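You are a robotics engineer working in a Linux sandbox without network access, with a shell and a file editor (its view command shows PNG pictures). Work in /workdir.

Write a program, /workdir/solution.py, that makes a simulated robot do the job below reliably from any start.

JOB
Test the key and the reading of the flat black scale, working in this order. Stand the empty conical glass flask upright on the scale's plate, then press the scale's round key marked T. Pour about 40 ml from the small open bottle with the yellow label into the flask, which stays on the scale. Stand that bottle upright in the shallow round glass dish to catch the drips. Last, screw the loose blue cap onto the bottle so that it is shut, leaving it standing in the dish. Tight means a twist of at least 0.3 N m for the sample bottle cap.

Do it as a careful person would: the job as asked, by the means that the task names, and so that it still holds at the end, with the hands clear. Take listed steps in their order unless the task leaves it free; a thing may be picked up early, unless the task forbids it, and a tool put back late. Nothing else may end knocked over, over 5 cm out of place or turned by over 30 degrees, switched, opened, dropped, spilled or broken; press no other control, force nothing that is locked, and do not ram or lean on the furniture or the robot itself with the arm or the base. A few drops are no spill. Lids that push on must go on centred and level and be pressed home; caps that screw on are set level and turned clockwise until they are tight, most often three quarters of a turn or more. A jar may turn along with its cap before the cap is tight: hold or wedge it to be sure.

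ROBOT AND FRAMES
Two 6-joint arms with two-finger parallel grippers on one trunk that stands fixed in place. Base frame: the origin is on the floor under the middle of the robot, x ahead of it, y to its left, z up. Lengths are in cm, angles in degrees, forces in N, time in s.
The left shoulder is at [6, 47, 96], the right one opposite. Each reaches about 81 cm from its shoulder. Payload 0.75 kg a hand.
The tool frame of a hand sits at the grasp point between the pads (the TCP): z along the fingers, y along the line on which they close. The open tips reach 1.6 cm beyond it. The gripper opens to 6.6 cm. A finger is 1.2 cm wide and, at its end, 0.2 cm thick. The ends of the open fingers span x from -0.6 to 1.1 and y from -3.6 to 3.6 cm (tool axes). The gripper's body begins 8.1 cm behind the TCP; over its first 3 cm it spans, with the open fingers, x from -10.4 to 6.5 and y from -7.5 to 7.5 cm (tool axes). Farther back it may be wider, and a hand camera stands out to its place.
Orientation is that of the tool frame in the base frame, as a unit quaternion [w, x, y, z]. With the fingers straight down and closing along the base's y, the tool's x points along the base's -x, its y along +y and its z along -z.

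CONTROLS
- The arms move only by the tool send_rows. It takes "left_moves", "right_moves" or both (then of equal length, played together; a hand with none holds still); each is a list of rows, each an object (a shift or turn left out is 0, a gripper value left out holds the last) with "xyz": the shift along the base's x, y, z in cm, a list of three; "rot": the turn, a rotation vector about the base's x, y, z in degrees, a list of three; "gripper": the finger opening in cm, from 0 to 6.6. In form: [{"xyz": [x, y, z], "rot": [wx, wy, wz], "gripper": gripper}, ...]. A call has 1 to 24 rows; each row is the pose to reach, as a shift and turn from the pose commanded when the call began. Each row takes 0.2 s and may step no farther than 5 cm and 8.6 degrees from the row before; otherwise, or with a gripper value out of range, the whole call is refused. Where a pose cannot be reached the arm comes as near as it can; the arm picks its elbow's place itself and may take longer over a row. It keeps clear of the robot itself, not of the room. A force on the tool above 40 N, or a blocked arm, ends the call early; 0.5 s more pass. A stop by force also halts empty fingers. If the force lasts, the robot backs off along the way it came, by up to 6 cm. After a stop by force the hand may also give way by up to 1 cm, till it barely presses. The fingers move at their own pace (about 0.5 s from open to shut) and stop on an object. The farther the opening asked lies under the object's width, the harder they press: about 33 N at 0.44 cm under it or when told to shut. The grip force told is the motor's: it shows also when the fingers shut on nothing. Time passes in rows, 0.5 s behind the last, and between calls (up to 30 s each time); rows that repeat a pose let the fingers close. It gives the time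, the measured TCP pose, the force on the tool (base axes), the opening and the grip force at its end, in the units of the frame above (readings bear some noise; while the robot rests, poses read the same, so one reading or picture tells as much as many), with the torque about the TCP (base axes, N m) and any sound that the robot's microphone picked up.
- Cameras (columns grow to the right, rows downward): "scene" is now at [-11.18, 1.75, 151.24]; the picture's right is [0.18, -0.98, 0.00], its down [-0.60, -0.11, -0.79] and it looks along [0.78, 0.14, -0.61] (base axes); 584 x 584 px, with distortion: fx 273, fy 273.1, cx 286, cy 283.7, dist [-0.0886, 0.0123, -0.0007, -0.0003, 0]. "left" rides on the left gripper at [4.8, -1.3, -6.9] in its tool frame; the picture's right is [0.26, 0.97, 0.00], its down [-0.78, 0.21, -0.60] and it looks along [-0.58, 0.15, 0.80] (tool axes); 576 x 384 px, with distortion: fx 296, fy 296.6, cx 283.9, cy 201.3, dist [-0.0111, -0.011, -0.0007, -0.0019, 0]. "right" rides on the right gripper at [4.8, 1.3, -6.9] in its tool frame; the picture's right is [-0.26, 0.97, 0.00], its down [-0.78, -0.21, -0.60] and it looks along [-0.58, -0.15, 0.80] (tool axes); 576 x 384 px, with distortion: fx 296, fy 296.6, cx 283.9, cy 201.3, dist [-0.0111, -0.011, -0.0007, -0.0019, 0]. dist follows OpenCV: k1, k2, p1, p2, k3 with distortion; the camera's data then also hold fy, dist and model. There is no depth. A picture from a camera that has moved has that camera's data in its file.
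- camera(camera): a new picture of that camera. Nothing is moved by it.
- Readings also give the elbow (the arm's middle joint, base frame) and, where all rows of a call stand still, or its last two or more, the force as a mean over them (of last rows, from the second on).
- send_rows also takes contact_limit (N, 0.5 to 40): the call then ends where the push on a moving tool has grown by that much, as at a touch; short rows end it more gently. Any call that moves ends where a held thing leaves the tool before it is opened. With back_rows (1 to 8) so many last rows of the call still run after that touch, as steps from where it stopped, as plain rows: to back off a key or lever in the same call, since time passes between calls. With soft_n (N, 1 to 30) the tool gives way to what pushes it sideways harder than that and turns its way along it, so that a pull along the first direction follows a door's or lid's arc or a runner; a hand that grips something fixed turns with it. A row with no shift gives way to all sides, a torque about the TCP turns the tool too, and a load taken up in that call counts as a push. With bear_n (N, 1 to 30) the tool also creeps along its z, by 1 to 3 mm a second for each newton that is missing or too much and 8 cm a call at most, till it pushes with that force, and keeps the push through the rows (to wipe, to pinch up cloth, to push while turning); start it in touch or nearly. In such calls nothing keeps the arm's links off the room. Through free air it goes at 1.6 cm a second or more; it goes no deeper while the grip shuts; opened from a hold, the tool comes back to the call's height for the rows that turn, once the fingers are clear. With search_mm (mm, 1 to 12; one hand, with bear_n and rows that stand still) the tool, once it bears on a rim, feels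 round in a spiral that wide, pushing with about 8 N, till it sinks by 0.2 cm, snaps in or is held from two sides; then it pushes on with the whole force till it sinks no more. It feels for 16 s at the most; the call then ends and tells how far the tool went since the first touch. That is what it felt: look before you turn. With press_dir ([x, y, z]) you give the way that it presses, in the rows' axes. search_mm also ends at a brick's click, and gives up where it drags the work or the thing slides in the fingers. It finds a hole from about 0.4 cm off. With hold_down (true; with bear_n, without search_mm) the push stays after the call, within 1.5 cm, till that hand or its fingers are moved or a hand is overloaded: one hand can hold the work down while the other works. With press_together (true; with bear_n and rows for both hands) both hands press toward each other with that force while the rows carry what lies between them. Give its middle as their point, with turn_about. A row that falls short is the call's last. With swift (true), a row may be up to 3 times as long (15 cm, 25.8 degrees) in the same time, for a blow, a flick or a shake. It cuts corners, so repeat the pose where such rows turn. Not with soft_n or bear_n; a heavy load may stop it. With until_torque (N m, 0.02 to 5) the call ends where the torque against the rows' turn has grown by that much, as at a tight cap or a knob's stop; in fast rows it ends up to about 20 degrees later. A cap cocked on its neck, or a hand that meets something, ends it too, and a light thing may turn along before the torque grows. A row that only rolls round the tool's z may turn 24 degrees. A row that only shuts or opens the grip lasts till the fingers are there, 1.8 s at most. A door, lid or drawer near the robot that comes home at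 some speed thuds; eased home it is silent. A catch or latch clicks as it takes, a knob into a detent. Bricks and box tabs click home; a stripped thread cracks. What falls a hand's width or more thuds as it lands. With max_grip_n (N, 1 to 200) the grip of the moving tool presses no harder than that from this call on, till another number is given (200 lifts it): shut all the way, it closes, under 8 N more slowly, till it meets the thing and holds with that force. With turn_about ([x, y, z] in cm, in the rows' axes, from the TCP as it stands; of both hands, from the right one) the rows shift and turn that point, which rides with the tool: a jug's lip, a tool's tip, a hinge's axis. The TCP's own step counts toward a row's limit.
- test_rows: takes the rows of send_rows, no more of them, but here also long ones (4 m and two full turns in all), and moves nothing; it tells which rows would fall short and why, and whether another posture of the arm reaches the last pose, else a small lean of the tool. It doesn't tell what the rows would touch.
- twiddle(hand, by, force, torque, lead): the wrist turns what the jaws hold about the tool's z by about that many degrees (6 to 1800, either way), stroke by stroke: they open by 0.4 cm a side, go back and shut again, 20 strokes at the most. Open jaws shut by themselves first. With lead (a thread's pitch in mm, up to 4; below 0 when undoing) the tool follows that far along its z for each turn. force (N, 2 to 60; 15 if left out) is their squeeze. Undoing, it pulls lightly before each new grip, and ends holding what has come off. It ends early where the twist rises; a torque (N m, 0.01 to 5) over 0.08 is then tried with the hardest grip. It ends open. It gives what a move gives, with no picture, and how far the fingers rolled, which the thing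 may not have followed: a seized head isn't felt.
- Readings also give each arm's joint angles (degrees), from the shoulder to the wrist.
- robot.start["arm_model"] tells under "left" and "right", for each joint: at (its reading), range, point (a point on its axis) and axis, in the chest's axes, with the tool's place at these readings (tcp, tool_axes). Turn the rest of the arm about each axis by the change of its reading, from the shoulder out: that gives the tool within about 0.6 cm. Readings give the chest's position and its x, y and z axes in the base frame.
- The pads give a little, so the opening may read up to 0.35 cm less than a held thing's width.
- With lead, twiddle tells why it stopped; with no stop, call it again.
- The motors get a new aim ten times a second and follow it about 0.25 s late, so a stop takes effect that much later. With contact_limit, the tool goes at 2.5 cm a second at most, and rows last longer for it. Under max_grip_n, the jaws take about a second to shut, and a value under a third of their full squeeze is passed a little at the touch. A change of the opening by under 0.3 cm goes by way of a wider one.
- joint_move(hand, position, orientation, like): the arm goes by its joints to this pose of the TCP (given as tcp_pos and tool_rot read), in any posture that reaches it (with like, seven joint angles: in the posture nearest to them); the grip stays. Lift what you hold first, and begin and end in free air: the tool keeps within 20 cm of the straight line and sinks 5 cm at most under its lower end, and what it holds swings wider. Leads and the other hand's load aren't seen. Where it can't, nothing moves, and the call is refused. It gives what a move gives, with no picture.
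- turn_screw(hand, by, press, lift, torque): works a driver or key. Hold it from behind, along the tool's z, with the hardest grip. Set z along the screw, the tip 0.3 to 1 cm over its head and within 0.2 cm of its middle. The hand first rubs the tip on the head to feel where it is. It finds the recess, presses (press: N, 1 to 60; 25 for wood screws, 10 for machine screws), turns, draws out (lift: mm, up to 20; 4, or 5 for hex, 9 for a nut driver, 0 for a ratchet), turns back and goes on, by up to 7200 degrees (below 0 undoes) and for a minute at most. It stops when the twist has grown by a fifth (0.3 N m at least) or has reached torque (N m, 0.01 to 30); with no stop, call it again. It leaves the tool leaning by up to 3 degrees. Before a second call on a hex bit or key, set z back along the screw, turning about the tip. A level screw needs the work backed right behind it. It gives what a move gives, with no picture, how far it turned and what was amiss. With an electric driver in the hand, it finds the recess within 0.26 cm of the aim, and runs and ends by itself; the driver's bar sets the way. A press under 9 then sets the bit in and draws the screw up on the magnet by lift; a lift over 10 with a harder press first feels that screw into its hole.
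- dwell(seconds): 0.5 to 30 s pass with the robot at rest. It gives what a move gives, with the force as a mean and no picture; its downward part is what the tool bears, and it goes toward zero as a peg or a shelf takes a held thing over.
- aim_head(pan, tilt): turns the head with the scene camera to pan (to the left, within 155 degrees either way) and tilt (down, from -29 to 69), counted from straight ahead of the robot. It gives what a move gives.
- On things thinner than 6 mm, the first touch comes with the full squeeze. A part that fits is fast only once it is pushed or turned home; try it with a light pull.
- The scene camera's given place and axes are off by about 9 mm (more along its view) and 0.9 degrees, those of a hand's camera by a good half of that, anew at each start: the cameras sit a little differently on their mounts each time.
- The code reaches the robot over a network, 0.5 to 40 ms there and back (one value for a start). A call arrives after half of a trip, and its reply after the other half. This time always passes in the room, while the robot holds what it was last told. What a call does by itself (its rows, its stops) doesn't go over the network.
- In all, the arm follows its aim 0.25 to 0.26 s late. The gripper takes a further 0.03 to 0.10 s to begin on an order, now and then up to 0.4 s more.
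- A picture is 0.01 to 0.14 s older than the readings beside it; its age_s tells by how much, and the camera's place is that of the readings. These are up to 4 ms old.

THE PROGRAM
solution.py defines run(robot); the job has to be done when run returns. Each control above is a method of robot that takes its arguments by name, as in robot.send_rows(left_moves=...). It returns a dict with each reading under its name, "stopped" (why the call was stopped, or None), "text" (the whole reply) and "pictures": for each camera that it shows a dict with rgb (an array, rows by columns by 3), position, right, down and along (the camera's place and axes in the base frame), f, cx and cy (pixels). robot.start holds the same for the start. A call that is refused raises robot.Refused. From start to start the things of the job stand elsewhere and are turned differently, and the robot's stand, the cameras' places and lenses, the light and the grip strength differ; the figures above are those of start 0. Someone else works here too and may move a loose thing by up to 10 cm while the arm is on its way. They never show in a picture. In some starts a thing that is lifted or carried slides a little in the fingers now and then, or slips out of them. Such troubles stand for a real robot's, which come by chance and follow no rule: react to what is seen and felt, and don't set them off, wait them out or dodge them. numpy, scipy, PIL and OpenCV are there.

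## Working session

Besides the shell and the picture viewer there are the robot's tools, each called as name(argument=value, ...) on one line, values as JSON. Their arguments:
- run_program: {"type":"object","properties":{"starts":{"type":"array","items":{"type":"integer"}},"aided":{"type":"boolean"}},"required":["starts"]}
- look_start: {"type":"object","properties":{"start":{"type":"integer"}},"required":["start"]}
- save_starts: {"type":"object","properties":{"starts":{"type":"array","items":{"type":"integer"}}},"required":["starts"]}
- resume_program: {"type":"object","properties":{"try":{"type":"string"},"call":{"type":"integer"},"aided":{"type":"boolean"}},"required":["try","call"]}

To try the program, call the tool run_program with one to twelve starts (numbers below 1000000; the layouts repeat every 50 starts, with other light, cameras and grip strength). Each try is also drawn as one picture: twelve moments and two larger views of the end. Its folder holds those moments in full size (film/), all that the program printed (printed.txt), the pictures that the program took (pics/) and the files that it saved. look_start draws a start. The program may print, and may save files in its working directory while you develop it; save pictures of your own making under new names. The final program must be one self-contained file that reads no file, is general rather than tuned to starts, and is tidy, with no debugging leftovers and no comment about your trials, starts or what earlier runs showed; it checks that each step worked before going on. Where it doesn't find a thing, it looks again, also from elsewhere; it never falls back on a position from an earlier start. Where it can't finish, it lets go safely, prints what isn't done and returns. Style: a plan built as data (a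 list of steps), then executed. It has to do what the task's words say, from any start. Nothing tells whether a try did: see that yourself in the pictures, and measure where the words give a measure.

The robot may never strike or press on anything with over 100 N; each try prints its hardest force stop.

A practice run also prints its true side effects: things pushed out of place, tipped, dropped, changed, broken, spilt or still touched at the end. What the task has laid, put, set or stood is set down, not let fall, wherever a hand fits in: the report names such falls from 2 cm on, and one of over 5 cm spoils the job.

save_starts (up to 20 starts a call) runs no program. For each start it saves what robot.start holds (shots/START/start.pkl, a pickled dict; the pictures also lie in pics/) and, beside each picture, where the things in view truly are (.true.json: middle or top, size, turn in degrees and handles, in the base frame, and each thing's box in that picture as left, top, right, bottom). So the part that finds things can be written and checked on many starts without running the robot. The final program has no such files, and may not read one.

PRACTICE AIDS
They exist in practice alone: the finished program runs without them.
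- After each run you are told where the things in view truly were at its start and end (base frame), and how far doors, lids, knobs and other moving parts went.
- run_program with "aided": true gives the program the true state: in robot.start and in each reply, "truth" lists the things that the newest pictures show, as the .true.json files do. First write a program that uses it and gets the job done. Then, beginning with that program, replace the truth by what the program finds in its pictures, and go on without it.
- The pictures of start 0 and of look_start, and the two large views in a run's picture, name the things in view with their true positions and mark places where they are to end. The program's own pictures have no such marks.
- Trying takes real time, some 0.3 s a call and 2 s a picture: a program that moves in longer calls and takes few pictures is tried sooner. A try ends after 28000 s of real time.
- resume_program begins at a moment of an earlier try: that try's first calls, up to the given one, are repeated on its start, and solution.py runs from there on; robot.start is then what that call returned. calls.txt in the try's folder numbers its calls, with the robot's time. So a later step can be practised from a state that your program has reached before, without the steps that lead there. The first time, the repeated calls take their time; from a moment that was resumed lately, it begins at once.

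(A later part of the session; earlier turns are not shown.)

run_program(starts=[1002,1007,1012,1017,1022,1027,1032,1037,1040,1041])

```text
start 1002: the program ran to its end; ended at 535 s after 324 calls; force stops 0; side effects: none; picture: runs/050_start1002/film.png
truly, at the start (base frame, cm): conical flask middle [47.6, 34.9, 97.2], turned -47.0 degrees; bench scale pan top [55.8, 5.0, 91.8], turned -90.0 degrees; bench scale tare button middle [45.4, -0.5, 91.9], slid to -0.0 (shut 0.0, open 0.2); sample bottle middle [55.3, -17.5, 94.7], turned -70.0 degrees; glass dish middle [37.1, -15.5, 90.7], turned 48.0 degrees; hood light switch middle [55.9, 50.0, 130.0], turned to 14.0 degrees (shut -14.0, open 14.0); fan switch middle [55.9, 50.0, 137.0], turned to 14.0 degrees (shut -14.0, open 14.0)
truly, at the end (base frame, cm): conical flask middle [53.1, 2.6, 99.0], turned -74.0 degrees; bench scale pan top [55.8, 5.0, 91.8], turned -90.0 degrees; bench scale tare button middle [45.4, -0.5, 91.9], slid to -0.0 (shut 0.0, open 0.2); sample bottle middle [37.2, -15.0, 95.1], turned -51.0 degrees; glass dish middle [37.3, -15.3, 90.7], turned 50.0 degrees; sample bottle cap middle [37.2, -15.0, 98.9], turned -90.0 degrees; hood light switch middle [55.9, 50.0, 130.0], turned to 14.0 degrees (shut -14.0, open 14.0); fan switch middle [55.9, 50.0, 137.0], turned to 14.0 degrees (shut -14.0, open 14.0); waste bottle cap middle [76.5, 26.5, 106.4], turned -90.0 degrees; memory module middle [72.9, -37.8, 91.9], turned -116.0 degrees; bench scale middle [54.0, 5.0, 90.9], turned -90.0 degrees; memory module middle [73.5, -39.0, 91.9], turned -116.0 degrees; memory module middle [73.8, -40.9, 93.3], turned -116.0 degrees; waste bottle middle [76.5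, 26.5, 98.6], turned -90.0 degrees; memory module middle [71.2, -9.5, 90.5], turned -85.0 degrees; wash bottle middle [77.6, 37.5, 100.5], turned -30.0 degrees
truly, parts that move: bench scale tare button slides from 0 (shut) to 2 (open) mm: -0 at the start, -0 to 1.6 on the way, -0 at the end; hood light switch turns from -14 (shut) to 14 (open) degrees: 14 at the start, 14 to 14 on the way, 14 at the end; fan switch turns from -14 (shut) to 14 (open) degrees: 14 at the start, 14 to 14 on the way, 14 at the end; stirrer speed dial turns from 0 (shut) to 270 (open) degrees: 0 at the start, 0 to 0 on the way, 0 at the end; right waste cupboard door turns from 0 (shut) to 108 (open) degrees: 0 at the start, 0 to 0 on the way, 0 at the end
The scale shows 39 g.
The cap is tight after 351 degrees; the wrist reads 0.56 N m.
The flask stands on the scale, which shows 39 g.
All steps are done.

start 1007: the program ran to its end; ended at 526 s after 306 calls; force stops 0; side effects: none; picture: runs/050_start1007/film.png
truly, at the start (base frame, cm): conical flask middle [49.8, 29.6, 97.2], turned -176.0 degrees; bench scale pan top [50.8, 5.0, 91.8], turned -90.0 degrees; bench scale tare button middle [40.4, -0.5, 91.9], slid to -0.0 (shut 0.0, open 0.2); sample bottle middle [53.9, -17.5, 94.7], turned 57.0 degrees; glass dish middle [32.6, -10.3, 90.7], turned -108.0 degrees; hood light switch middle [50.9, 50.0, 130.0], turned to 14.0 degrees (shut -14.0, open 14.0); fan switch middle [50.9, 50.0, 137.0], turned to 14.0 degrees (shut -14.0, open 14.0)
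truly, at the end (base frame, cm): conical flask middle [50.0, 4.7, 99.0], turned 165.0 degrees; bench scale pan top [50.8, 5.0, 91.8], turned -90.0 degrees; bench scale tare button middle [40.4, -0.5, 91.9], slid to -0.0 (shut 0.0, open 0.2); sample bottle middle [33.0, -10.0, 95.1], turned 80.0 degrees; glass dish middle [33.3, -9.8, 90.7], turned -108.0 degrees; sample bottle cap middle [33.0, -10.0, 98.9], turned -21.0 degrees; hood light switch middle [50.9, 50.0, 130.0], turned to 14.0 degrees (shut -14.0, open 14.0); fan switch middle [50.9, 50.0, 137.0], turned to 14.0 degrees (shut -14.0, open 14.0); waste bottle cap middle [71.5, 26.5, 106.4], turned -90.0 degrees; memory module middle [67.9, -37.8, 91.9], turned -116.0 degrees; bench scale middle [49.0, 5.0, 90.9], turned -90.0 degrees; memory module middle [68.5, -39.0, 91.9], turned -116.0 degrees; memory module middle [68.8, -40.9, 93.3], turned -116.0 degrees; waste bottle middle [71.5, 26.5, 98.6], turned -90.0 degrees; memory module middle [66.2, -9.5, 90.5], turned -85.0 degrees; wash bottle middle [72.6, 37.5, 100.5], turned -30.0 degrees
truly, parts that move: bench scale tare button slides from 0 (shut) to 2 (open) mm: -0 at the start, -0 to 1.9 on the way, -0 at the end; hood light switch turns from -14 (shut) to 14 (open) degrees: 14 at the start, 14 to 14 on the way, 14 at the end; fan switch turns from -14 (shut) to 14 (open) degrees: 14 at the start, 14 to 14 on the way, 14 at the end; stirrer speed dial turns from 0 (shut) to 270 (open) degrees: 0 at the start, 0 to 0 on the way, 0 at the end; right waste cupboard door turns from 0 (shut) to 108 (open) degrees: 0 at the start, 0 to 0 on the way, 0 at the end
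Could not stand the flask on the scale: the flask is no longer where it was seen.
The scale shows 41 g.
The cap is tight after 360 degrees; the wrist reads 0.56 N m.
The flask stands on the scale, which shows 41 g.
All steps are done.

start 1012: the program ran to its end; ended at 586 s after 344 calls; force stops 0; side effects: none; picture: runs/050_start1012/film.png
truly, at the start (base frame, cm): conical flask middle [52.8, 19.2, 97.2], turned 51.0 degrees; bench scale pan top [60.8, 0.0, 91.8], turned -90.0 degrees; bench scale tare button middle [50.4, -5.5, 91.9], slid to -0.0 (shut 0.0, open 0.2); sample bottle middle [62.7, -29.6, 94.7], turned 51.0 degrees; glass dish middle [46.8, -27.6, 90.7], turned -65.0 degrees; hood light switch middle [60.9, 45.0, 130.0], turned to 14.0 degrees (shut -14.0, open 14.0); fan switch middle [60.9, 45.0, 137.0], turned to 14.0 degrees (shut -14.0, open 14.0)
truly, at the end (base frame, cm): conical flask middle [58.7, -2.5, 99.0], turned 38.0 degrees; bench scale pan top [60.8, 0.0, 91.8], turned -90.0 degrees; bench scale tare button middle [50.4, -5.5, 91.9], slid to -0.0 (shut 0.0, open 0.2); sample bottle middle [47.4, -27.7, 95.1], turned 24.0 degrees; glass dish middle [47.2, -27.1, 90.7], turned -66.0 degrees; sample bottle cap middle [47.4, -27.7, 98.9], turned -109.0 degrees; hood light switch middle [60.9, 45.0, 130.0], turned to 14.0 degrees (shut -14.0, open 14.0); fan switch middle [60.9, 45.0, 137.0], turned to 14.0 degrees (shut -14.0, open 14.0); waste bottle cap middle [81.5, 21.5, 106.4], turned -90.0 degrees; memory module middle [77.9, -42.8, 91.9], turned -116.0 degrees; bench scale middle [59.0, 0.0, 90.9], turned -90.0 degrees; waste bottle middle [81.5, 21.5, 98.6], turned -90.0 degrees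; memory module middle [78.5, -44.0, 91.9], turned -116.0 degrees; memory module middle [78.8, -45.9, 93.3], turned -116.0 degrees; wash bottle middle [82.6, 32.5, 100.5], turned -30.0 degrees; memory module middle [76.2, -14.5, 90.5], turned -85.0 degrees
truly, parts that move: bench scale tare button slides from 0 (shut) to 2 (open) mm: -0 at the start, -0 to 1.2 on the way, -0 at the end; hood light switch turns from -14 (shut) to 14 (open) degrees: 14 at the start, 14 to 14 on the way, 14 at the end; fan switch turns from -14 (shut) to 14 (open) degrees: 14 at the start, 14 to 14 on the way, 14 at the end; right waste cupboard door turns from 0 (shut) to 108 (open) degrees: 0 at the start, 0 to 0 on the way, 0 at the end
The scale shows 41 g.
The cap is tight after 358 degrees; the wrist reads 0.56 N m.
The flask stands on the scale, which shows 41 g.
All steps are done.

start 1017: the program ran to its end; ended at 531 s after 311 calls; force stops 0; side effects: none; picture: runs/050_start1017/film.png
truly, at the start (base frame, cm): conical flask middle [48.2, 39.3, 97.2], turned 160.0 degrees; bench scale pan top [45.8, 10.0, 91.8], turned -90.0 degrees; bench scale tare button middle [35.4, 4.5, 91.9], slid to -0.0 (shut 0.0, open 0.2); sample bottle middle [45.2, -14.5, 94.7], turned 126.0 degrees; glass dish middle [28.8, -18.7, 90.7], turned 173.0 degrees; hood light switch middle [45.9, 55.0, 130.0], turned to 14.0 degrees (shut -14.0, open 14.0); fan switch middle [45.9, 55.0, 137.0], turned to 14.0 degrees (shut -14.0, open 14.0); waste bottle cap middle [66.5, 31.5, 106.4], turned -90.0 degrees; memory module middle [63.8, -35.9, 93.3], turned -116.0 degrees; flow cell middle [66.8, -47.8, 94.3], turned -112.0 degrees; laptop memory module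 middle [58.6, -65.7, 90.5], turned 72.0 degrees; thin PTFE tubing middle [68.2, -52.7, 97.2]; memory module middle [60.1, -64.0, 90.2], turned -99.0 degrees; memory module middle [62.9, -32.8, 91.9], turned -116.0 degrees; white vent plug middle [70.8, -40.2, 103.4], turned -90.0 degrees; memory module middle [63.5, -34.0, 91.9], turned -116.0 degrees
truly, at the end (base frame, cm): conical flask middle [44.5, 7.8, 99.0], turned 123.0 degrees; bench scale pan top [45.8, 10.0, 91.8], turned -90.0 degrees; bench scale tare button middle [35.4, 4.5, 91.9], slid to -0.0 (shut 0.0, open 0.2); sample bottle middle [28.9, -17.7, 95.1], turned 103.0 degrees; glass dish middle [29.0, -18.4, 90.7], turned 173.0 degrees; sample bottle cap middle [29.0, -17.7, 98.9], turned -103.0 degrees; hood light switch middle [45.9, 55.0, 130.0], turned to 14.0 degrees (shut -14.0, open 14.0); fan switch middle [45.9, 55.0, 137.0], turned to 14.0 degrees (shut -14.0, open 14.0); waste bottle cap middle [66.5, 31.5, 106.4], turned -90.0 degrees; memory module middle [62.9, -32.8, 91.9], turned -116.0 degrees; bench scale middle [44.0, 10.0, 90.9], turned -90.0 degrees; memory module middle [63.5, -34.0, 91.9], turned -116.0 degrees; memory module middle [63.8, -35.9, 93.3], turned -116.0 degrees; waste bottle middle [66.5, 31.5, 98.6], turned -90.0 degrees; memory module middle [61.2, -4.5, 90.5], turned -85.0 degrees; wash bottle middle [67.6, 42.5, 100.5], turned -30.0 degrees
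truly, parts that move: bench scale tare button slides from 0 (shut) to 2 (open) mm: -0 at the start, -0 to 1.9 on the way, -0 at the end; hood light switch turns from -14 (shut) to 14 (open) degrees: 14 at the start, 14 to 14 on the way, 14 at the end; fan switch turns from -14 (shut) to 14 (open) degrees: 14 at the start, 14 to 14 on the way, 14 at the end; stirrer switch turns from -14 (shut) to 14 (open) degrees: -14 at the start, -14 to -14 on the way, -14 at the end; stirrer speed dial turns from 0 (shut) to 270 (open) degrees: 0 at the start, 0 to 0 on the way, 0 at the end
The scale shows 40 g.
The cap is tight after 361 degrees; the wrist reads 0.59 N m.
The flask stands on the scale, which shows 40 g.
All steps are done.

start 1022: the program ran to its end; ended at 593 s after 357 calls; force stops 0; side effects: none; picture: runs/050_start1022/film.png
truly, at the start (base frame, cm): conical flask middle [59.2, 31.8, 97.2], turned 173.0 degrees; bench scale pan top [55.8, 5.0, 91.8], turned -90.0 degrees; sample bottle middle [59.8, -20.8, 94.7], turned -136.0 degrees; glass dish middle [43.6, -25.5, 90.7], turned -64.0 degrees; hood light switch middle [55.9, 50.0, 130.0], turned to 14.0 degrees (shut -14.0, open 14.0); fan switch middle [55.9, 50.0, 137.0], turned to 14.0 degrees (shut -14.0, open 14.0)
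truly, at the end (base frame, cm): conical flask middle [53.3, 2.4, 99.0], turned 146.0 degrees; bench scale pan top [55.8, 5.0, 91.8], turned -90.0 degrees; bench scale tare button middle [45.4, -0.5, 91.9], slid to -0.0 (shut 0.0, open 0.2); sample bottle middle [44.2, -26.1, 95.1], turned -169.0 degrees; glass dish middle [44.0, -25.6, 90.7], turned -64.0 degrees; sample bottle cap middle [44.2, -26.1, 98.9], turned -115.0 degrees; hood light switch middle [55.9, 50.0, 130.0], turned to 14.0 degrees (shut -14.0, open 14.0); fan switch middle [55.9, 50.0, 137.0], turned to 14.0 degrees (shut -14.0, open 14.0); waste bottle cap middle [76.5, 26.5, 106.4], turned -90.0 degrees; memory module middle [72.9, -37.8, 91.9], turned -116.0 degrees; bench scale middle [54.0, 5.0, 90.9], turned -90.0 degrees; memory module middle [73.5, -39.0, 91.9], turned -116.0 degrees; memory module middle [73.8, -40.9, 93.3], turned -116.0 degrees; waste bottle middle [76.5, 26.5, 98.6], turned -90.0 degrees; memory module middle [71.2, -9.5, 90.5], turned -85.0 degrees; wash bottle middle [77.6, 37.5, 100.5], turned -30.0 degrees
truly, parts that move: hood light switch turns from -14 (shut) to 14 (open) degrees: 14 at the start, 14 to 14 on the way, 14 at the end; fan switch turns from -14 (shut) to 14 (open) degrees: 14 at the start, 14 to 14 on the way, 14 at the end; bench scale tare button slides from 0 (shut) to 2 (open) mm: -0 at the start, -0 to 2 on the way, -0 at the end; stirrer switch turns from -14 (shut) to 14 (open) degrees: -14 at the start, -14 to -14 on the way, -14 at the end; stirrer speed dial turns from 0 (shut) to 270 (open) degrees: 0 at the start, 0 to 0 on the way, 0 at the end; right waste cupboard door turns from 0 (shut) to 108 (open) degrees: 0 at the start,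 0 to 0 on the way, 0 at the end
The scale shows 40 g.
The cap is tight after 357 degrees; the wrist reads 0.58 N m.
The flask stands on the scale, which shows 40 g.
All steps are done.

start 1027: the program ran to its end; ended at 601 s after 363 calls; force stops 0; side effects: none; picture: runs/050_start1027/film.png
truly, at the start (base frame, cm): conical flask middle [50.6, 30.8, 97.2], turned 176.0 degrees; bench scale pan top [55.8, 5.0, 91.8], turned -90.0 degrees; sample bottle middle [46.9, -9.7, 94.7], turned 68.0 degrees; glass dish middle [55.0, -21.3, 90.7], turned 161.0 degrees; hood light switch middle [55.9, 50.0, 130.0], turned to 14.0 degrees (shut -14.0, open 14.0); fan switch middle [55.9, 50.0, 137.0], turned to 14.0 degrees (shut -14.0, open 14.0)
truly, at the end (base frame, cm): conical flask middle [53.2, 2.3, 99.0], turned 153.0 degrees; bench scale pan top [55.8, 5.0, 91.8], turned -90.0 degrees; bench scale tare button middle [45.4, -0.5, 91.9], slid to -0.0 (shut 0.0, open 0.2); sample bottle middle [55.2, -21.2, 95.1], turned 53.0 degrees; glass dish middle [55.1, -21.0, 90.7], turned 166.0 degrees; sample bottle cap middle [55.2, -21.2, 98.9], turned 172.0 degrees; hood light switch middle [55.9, 50.0, 130.0], turned to 14.0 degrees (shut -14.0, open 14.0); fan switch middle [55.9, 50.0, 137.0], turned to 14.0 degrees (shut -14.0, open 14.0); waste bottle cap middle [76.5, 26.5, 106.4], turned -90.0 degrees; memory module middle [72.9, -37.8, 91.9], turned -116.0 degrees; bench scale middle [54.0, 5.0, 90.9], turned -90.0 degrees; memory module middle [73.5, -39.0, 91.9], turned -116.0 degrees; memory module middle [73.8, -40.9, 93.3], turned -116.0 degrees; waste bottle middle [76.5, 26.5, 98.6], turned -90.0 degrees; memory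 module middle [71.2, -9.5, 90.5], turned -85.0 degrees; wash bottle middle [77.6, 37.5, 100.5], turned -30.0 degrees
truly, parts that move: hood light switch turns from -14 (shut) to 14 (open) degrees: 14 at the start, 14 to 14 on the way, 14 at the end; fan switch turns from -14 (shut) to 14 (open) degrees: 14 at the start, 14 to 14 on the way, 14 at the end; bench scale tare button slides from 0 (shut) to 2 (open) mm: -0 at the start, -0 to 0.8 on the way, -0 at the end; stirrer switch turns from -14 (shut) to 14 (open) degrees: -14 at the start, -14 to -14 on the way, -14 at the end; stirrer speed dial turns from 0 (shut) to 270 (open) degrees: 0 at the start, 0 to 0 on the way, 0 at the end
The scale shows 41 g.
The cap is tight after 434 degrees; the wrist reads 0.56 N m.
The flask stands on the scale, which shows 41 g.
All steps are done.

start 1032: the program ran to its end; ended at 506 s after 303 calls; force stops 0; side effects: none; picture: runs/050_start1032/film.png
truly, at the start (base frame, cm): conical flask middle [55.4, 21.5, 97.2], turned -173.0 degrees; bench scale pan top [55.8, 5.0, 91.8], turned -90.0 degrees; sample bottle middle [56.1, -24.2, 94.7], turned 95.0 degrees; glass dish middle [39.1, -14.4, 90.7], turned -122.0 degrees; hood light switch middle [55.9, 50.0, 130.0], turned to 14.0 degrees (shut -14.0, open 14.0); fan switch middle [55.9, 50.0, 137.0], turned to 14.0 degrees (shut -14.0, open 14.0)
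truly, at the end (base frame, cm): conical flask middle [53.2, 2.5, 99.0], turned 170.0 degrees; bench scale pan top [55.8, 5.0, 91.8], turned -90.0 degrees; bench scale tare button middle [45.4, -0.5, 91.9], slid to -0.0 (shut 0.0, open 0.2); sample bottle middle [39.7, -13.7, 95.1], turned 112.0 degrees; glass dish middle [39.4, -14.1, 90.7], turned -123.0 degrees; sample bottle cap middle [39.7, -13.7, 98.9], turned -96.0 degrees; hood light switch middle [55.9, 50.0, 130.0], turned to 14.0 degrees (shut -14.0, open 14.0); fan switch middle [55.9, 50.0, 137.0], turned to 14.0 degrees (shut -14.0, open 14.0); waste bottle cap middle [76.5, 26.5, 106.4], turned -90.0 degrees; memory module middle [72.9, -37.8, 91.9], turned -116.0 degrees; bench scale middle [54.0, 5.0, 90.9], turned -90.0 degrees; waste bottle middle [76.5, 26.5, 98.6], turned -90.0 degrees; memory module middle [73.5, -39.0, 91.9], turned -116.0 degrees; memory module middle [73.8, -40.9, 93.3], turned -116.0 degrees; wash bottle middle [77.6, 37.5, 100.5], turned -30.0 degrees; memory module middle [71.2, -9.5, 90.5], turned -85.0 degrees
truly, parts that move: hood light switch turns from -14 (shut) to 14 (open) degrees: 14 at the start, 14 to 14 on the way, 14 at the end; fan switch turns from -14 (shut) to 14 (open) degrees: 14 at the start, 14 to 14 on the way, 14 at the end; bench scale tare button slides from 0 (shut) to 2 (open) mm: -0 at the start, -0 to 1.3 on the way, -0 at the end; stirrer speed dial turns from 0 (shut) to 270 (open) degrees: 0 at the start, 0 to 0 on the way, 0 at the end; right waste cupboard door turns from 0 (shut) to 108 (open) degrees: 0 at the start, 0 to 0 on the way, 0 at the end
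The scale shows 41 g.
The cap is tight after 356 degrees; the wrist reads 0.58 N m.
The flask stands on the scale, which shows 41 g.
All steps are done.

start 1037: the program ran to its end; ended at 690 s after 410 calls; force stops 0; side effects: none; picture: runs/050_start1037/film.png
truly, at the start (base frame, cm): conical flask middle [62.3, 24.2, 97.2], turned -123.0 degrees; bench scale pan top [65.8, 5.0, 91.8], turned -90.0 degrees; bench scale tare button middle [55.4, -0.5, 91.9], slid to -0.0 (shut 0.0, open 0.2); sample bottle middle [67.9, -17.8, 94.7], turned -14.0 degrees; glass dish middle [52.1, -19.6, 90.7], turned -24.0 degrees; hood light switch middle [65.9, 50.0, 130.0], turned to 14.0 degrees (shut -14.0, open 14.0); fan switch middle [65.9, 50.0, 137.0], turned to 14.0 degrees (shut -14.0, open 14.0)
truly, at the end (base frame, cm): conical flask middle [63.9, 2.7, 99.0], turned -135.0 degrees; bench scale pan top [65.8, 5.0, 91.8], turned -90.0 degrees; bench scale tare button middle [55.4, -0.5, 91.9], slid to -0.0 (shut 0.0, open 0.2); sample bottle middle [52.5, -19.6, 95.1], turned -38.0 degrees; glass dish middle [52.5, -19.7, 90.7], turned -24.0 degrees; sample bottle cap middle [52.5, -19.6, 98.9], turned 103.0 degrees; hood light switch middle [65.9, 50.0, 130.0], turned to 14.0 degrees (shut -14.0, open 14.0); fan switch middle [65.9, 50.0, 137.0], turned to 14.0 degrees (shut -14.0, open 14.0); waste bottle cap middle [86.5, 26.5, 106.4], turned -90.0 degrees; memory module middle [82.9, -37.8, 91.9], turned -116.0 degrees; bench scale middle [64.0, 5.0, 90.9], turned -90.0 degrees; waste bottle middle [86.5, 26.5, 98.6], turned -90.0 degrees; memory module middle [83.5, -39.0, 91.9], turned -116.0 degrees; memory module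 middle [83.8, -40.9, 93.3], turned -116.0 degrees; wash bottle middle [87.6, 37.5, 100.5], turned -30.0 degrees; slotted board rack middle [84.4, -39.7, 91.5], turned -116.0 degrees
truly, parts that move: bench scale tare button slides from 0 (shut) to 2 (open) mm: -0 at the start, -0 to 1.5 on the way, -0 at the end; hood light switch turns from -14 (shut) to 14 (open) degrees: 14 at the start, 14 to 14 on the way, 14 at the end; fan switch turns from -14 (shut) to 14 (open) degrees: 14 at the start, 14 to 14 on the way, 14 at the end; stirrer speed dial turns from 0 (shut) to 270 (open) degrees: 0 at the start, 0 to 0 on the way, 0 at the end; right waste cupboard door turns from 0 (shut) to 108 (open) degrees: 0 at the start, 0 to 0 on the way, 0 at the end
The scale shows 41 g.
The cap is tight after 513 degrees; the wrist reads 0.59 N m.
The flask stands on the scale, which shows 41 g.
All steps are done.

start 1040: the program ran to its end; ended at 494 s after 292 calls; force stops 0; side effects: none; picture: runs/050_start1040/film.png
truly, at the start (base frame, cm): conical flask middle [37.9, 15.0, 97.2], turned 78.0 degrees; bench scale pan top [45.8, 0.0, 91.8], turned -90.0 degrees; bench scale tare button middle [35.4, -5.5, 91.9], slid to -0.0 (shut 0.0, open 0.2); sample bottle middle [50.7, -17.3, 94.7], turned 73.0 degrees; glass dish middle [35.0, -19.5, 90.7], turned -180.0 degrees; hood light switch middle [45.9, 45.0, 130.0], turned to 14.0 degrees (shut -14.0, open 14.0); fan switch middle [45.9, 45.0, 137.0], turned to 14.0 degrees (shut -14.0, open 14.0); memory module middle [63.8, -45.9, 93.3], turned -116.0 degrees; memory module middle [62.9, -42.8, 91.9], turned -116.0 degrees; memory module middle [63.5, -44.0, 91.9], turned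 -116.0 degrees; memory module middle [64.9, -46.3, 92.0], turned -116.0 degrees; white vent plug middle [70.0, -45.0, 101.4], turned -90.0 degrees; slotted board rack middle [64.4, -44.7, 91.5], turned -116.0 degrees; white vent plug middle [70.8, -50.2, 103.4], turned -90.0 degrees; bluish PTFE tubing middle [71.9, -43.5, 105.7]; flow cell middle [66.8, -57.8, 94.3], turned -112.0 degrees
truly, at the end (base frame, cm): conical flask middle [45.9, 0.2, 99.0], turned 74.0 degrees; bench scale pan top [45.8, 0.0, 91.8], turned -90.0 degrees; bench scale tare button middle [35.4, -5.5, 91.9], slid to -0.0 (shut 0.0, open 0.2); sample bottle middle [35.4, -19.1, 95.1], turned 54.0 degrees; glass dish middle [35.2, -19.3, 90.7], turned -179.0 degrees; sample bottle cap middle [35.4, -19.1, 99.0], turned -100.0 degrees; hood light switch middle [45.9, 45.0, 130.0], turned to 14.0 degrees (shut -14.0, open 14.0); fan switch middle [45.9, 45.0, 137.0], turned to 14.0 degrees (shut -14.0, open 14.0); waste bottle cap middle [66.5, 21.5, 106.4], turned -90.0 degrees; memory module middle [62.9, -42.8, 91.9], turned -116.0 degrees; bench scale middle [44.0, 0.0, 90.9], turned -90.0 degrees; memory module middle [63.5, -44.0, 91.9], turned -116.0 degrees; waste bottle middle [66.5, 21.5, 98.6], turned -90.0 degrees; memory module middle [63.8, -45.9, 93.3], turned -116.0 degrees; memory module middle [61.2, -14.5, 90.5], turned -85.0 degrees; wash bottle middle [67.6, 32.5, 100.5], turned -30.0 degrees
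truly, parts that move: bench scale tare button slides from 0 (shut) to 2 (open) mm: -0 at the start, -0 to 2 on the way, -0 at the end; hood light switch turns from -14 (shut) to 14 (open) degrees: 14 at the start, 14 to 14 on the way, 14 at the end; fan switch turns from -14 (shut) to 14 (open) degrees: 14 at the start, 14 to 14 on the way, 14 at the end
The scale shows 40 g.
The cap is tight after 351 degrees; the wrist reads 0.59 N m.
The flask stands on the scale, which shows 40 g.
All steps are done.

start 1041: the program ran to its end; ended at 607 s after 365 calls; force stops 0; side effects: none; picture: runs/050_start1041/film.png
truly, at the start (base frame, cm): conical flask middle [47.6, 34.4, 97.2], turned 103.0 degrees; bench scale pan top [55.8, 5.0, 91.8], turned -90.0 degrees; bench scale tare button middle [45.4, -0.5, 91.9], slid to -0.0 (shut 0.0, open 0.2); sample bottle middle [56.7, -20.9, 94.7], turned 158.0 degrees; glass dish middle [54.4, -9.4, 90.7], turned -103.0 degrees; hood light switch middle [55.9, 50.0, 130.0], turned to 14.0 degrees (shut -14.0, open 14.0); fan switch middle [55.9, 50.0, 137.0], turned to 14.0 degrees (shut -14.0, open 14.0)
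truly, at the end (base frame, cm): conical flask middle [53.4, 2.1, 99.0], turned 76.0 degrees; bench scale pan top [55.8, 5.0, 91.8], turned -90.0 degrees; bench scale tare button middle [45.4, -0.5, 91.9], slid to -0.0 (shut 0.0, open 0.2); sample bottle middle [54.9, -9.4, 95.1], turned 163.0 degrees; glass dish middle [54.9, -9.2, 90.7], turned -109.0 degrees; sample bottle cap middle [54.9, -9.4, 98.9], turned -130.0 degrees; hood light switch middle [55.9, 50.0, 130.0], turned to 14.0 degrees (shut -14.0, open 14.0); fan switch middle [55.9, 50.0, 137.0], turned to 14.0 degrees (shut -14.0, open 14.0); waste bottle cap middle [76.5, 26.5, 106.4], turned -90.0 degrees; memory module middle [72.9, -37.8, 91.9], turned -116.0 degrees; bench scale middle [54.0, 5.0, 90.9], turned -90.0 degrees; memory module middle [73.5, -39.0, 91.9], turned -116.0 degrees; memory module middle [73.8, -40.9, 93.3], turned -116.0 degrees; waste bottle middle [76.5, 26.5, 98.6], turned -90.0 degrees; memory module middle [71.2, -9.5, 90.5], turned -85.0 degrees; wash bottle middle [77.6, 37.5, 100.5], turned -30.0 degrees
truly, parts that move: bench scale tare button slides from 0 (shut) to 2 (open) mm: -0 at the start, -0 to 1.5 on the way, -0 at the end; hood light switch turns from -14 (shut) to 14 (open) degrees: 14 at the start, 14 to 14 on the way, 14 at the end; fan switch turns from -14 (shut) to 14 (open) degrees: 14 at the start, 14 to 14 on the way, 14 at the end; stirrer speed dial turns from 0 (shut) to 270 (open) degrees: 0 at the start, 0 to 0 on the way, 0 at the end; right waste cupboard door turns from 0 (shut) to 108 (open) degrees: 0 at the start, 0 to 0 on the way, 0 at the end
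The scale shows 41 g.
The cap is tight after 362 degrees; the wrist reads 0.61 N m.
The flask stands on the scale, which shows 41 g.
All steps are done.
```

```bash
cd /workdir; python3 - <<'E'
import glob,cv2,numpy as np
T=[]
for d in sorted(glob.glob('runs/050_start*')):
    p=[]
    for h in('left','right'):
        im=cv2.imread(sorted(glob.glob(f'{d}/pics/*_{h}.png'))[-1])[::-1,::-1]
        p.append(cv2.resize(np.ascontiguousarray(im[10:330,150:450]),None,fx=.7,fy=.7,interpolation=cv2.INTER_AREA))
    t=np.hstack(p); cv2.putText(t,d[-4:],(4,16),0,.55,(0,255,255),2); T.append(t)
fs=sorted(glob.glob('runs/050_start1007/pics/*_left.png'))[10:14]
q=[cv2.resize(np.ascontiguousarray(cv2.imread(f)[::-1,::-1][:,108:468]),(210,224),interpolation=cv2.INTER_AREA) for f in fs]
T+=[np.hstack(q[:2]),np.hstack(q[2:])]; cv2.putText(T[10],'1007 flask',(4,16),0,.55,(0,255,255),2)
cv2.imwrite('v/m.png',np.vstack([np.hstack(T[i:i+3]) for i in range(0,12,3)]))
E
cmp solution.py runs/050_start1002/solution.py && echo same
```

```text
same
```

View /workdir/v/m.png

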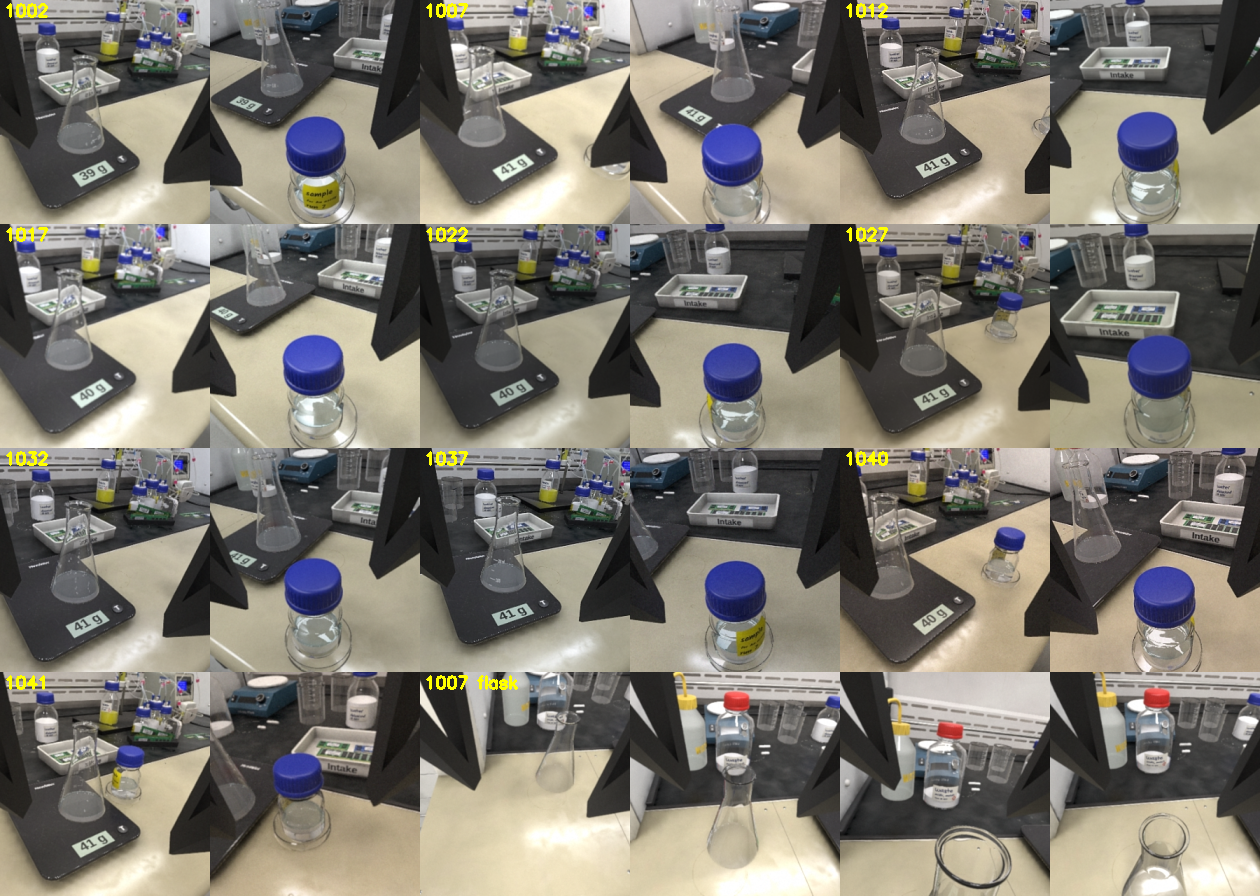

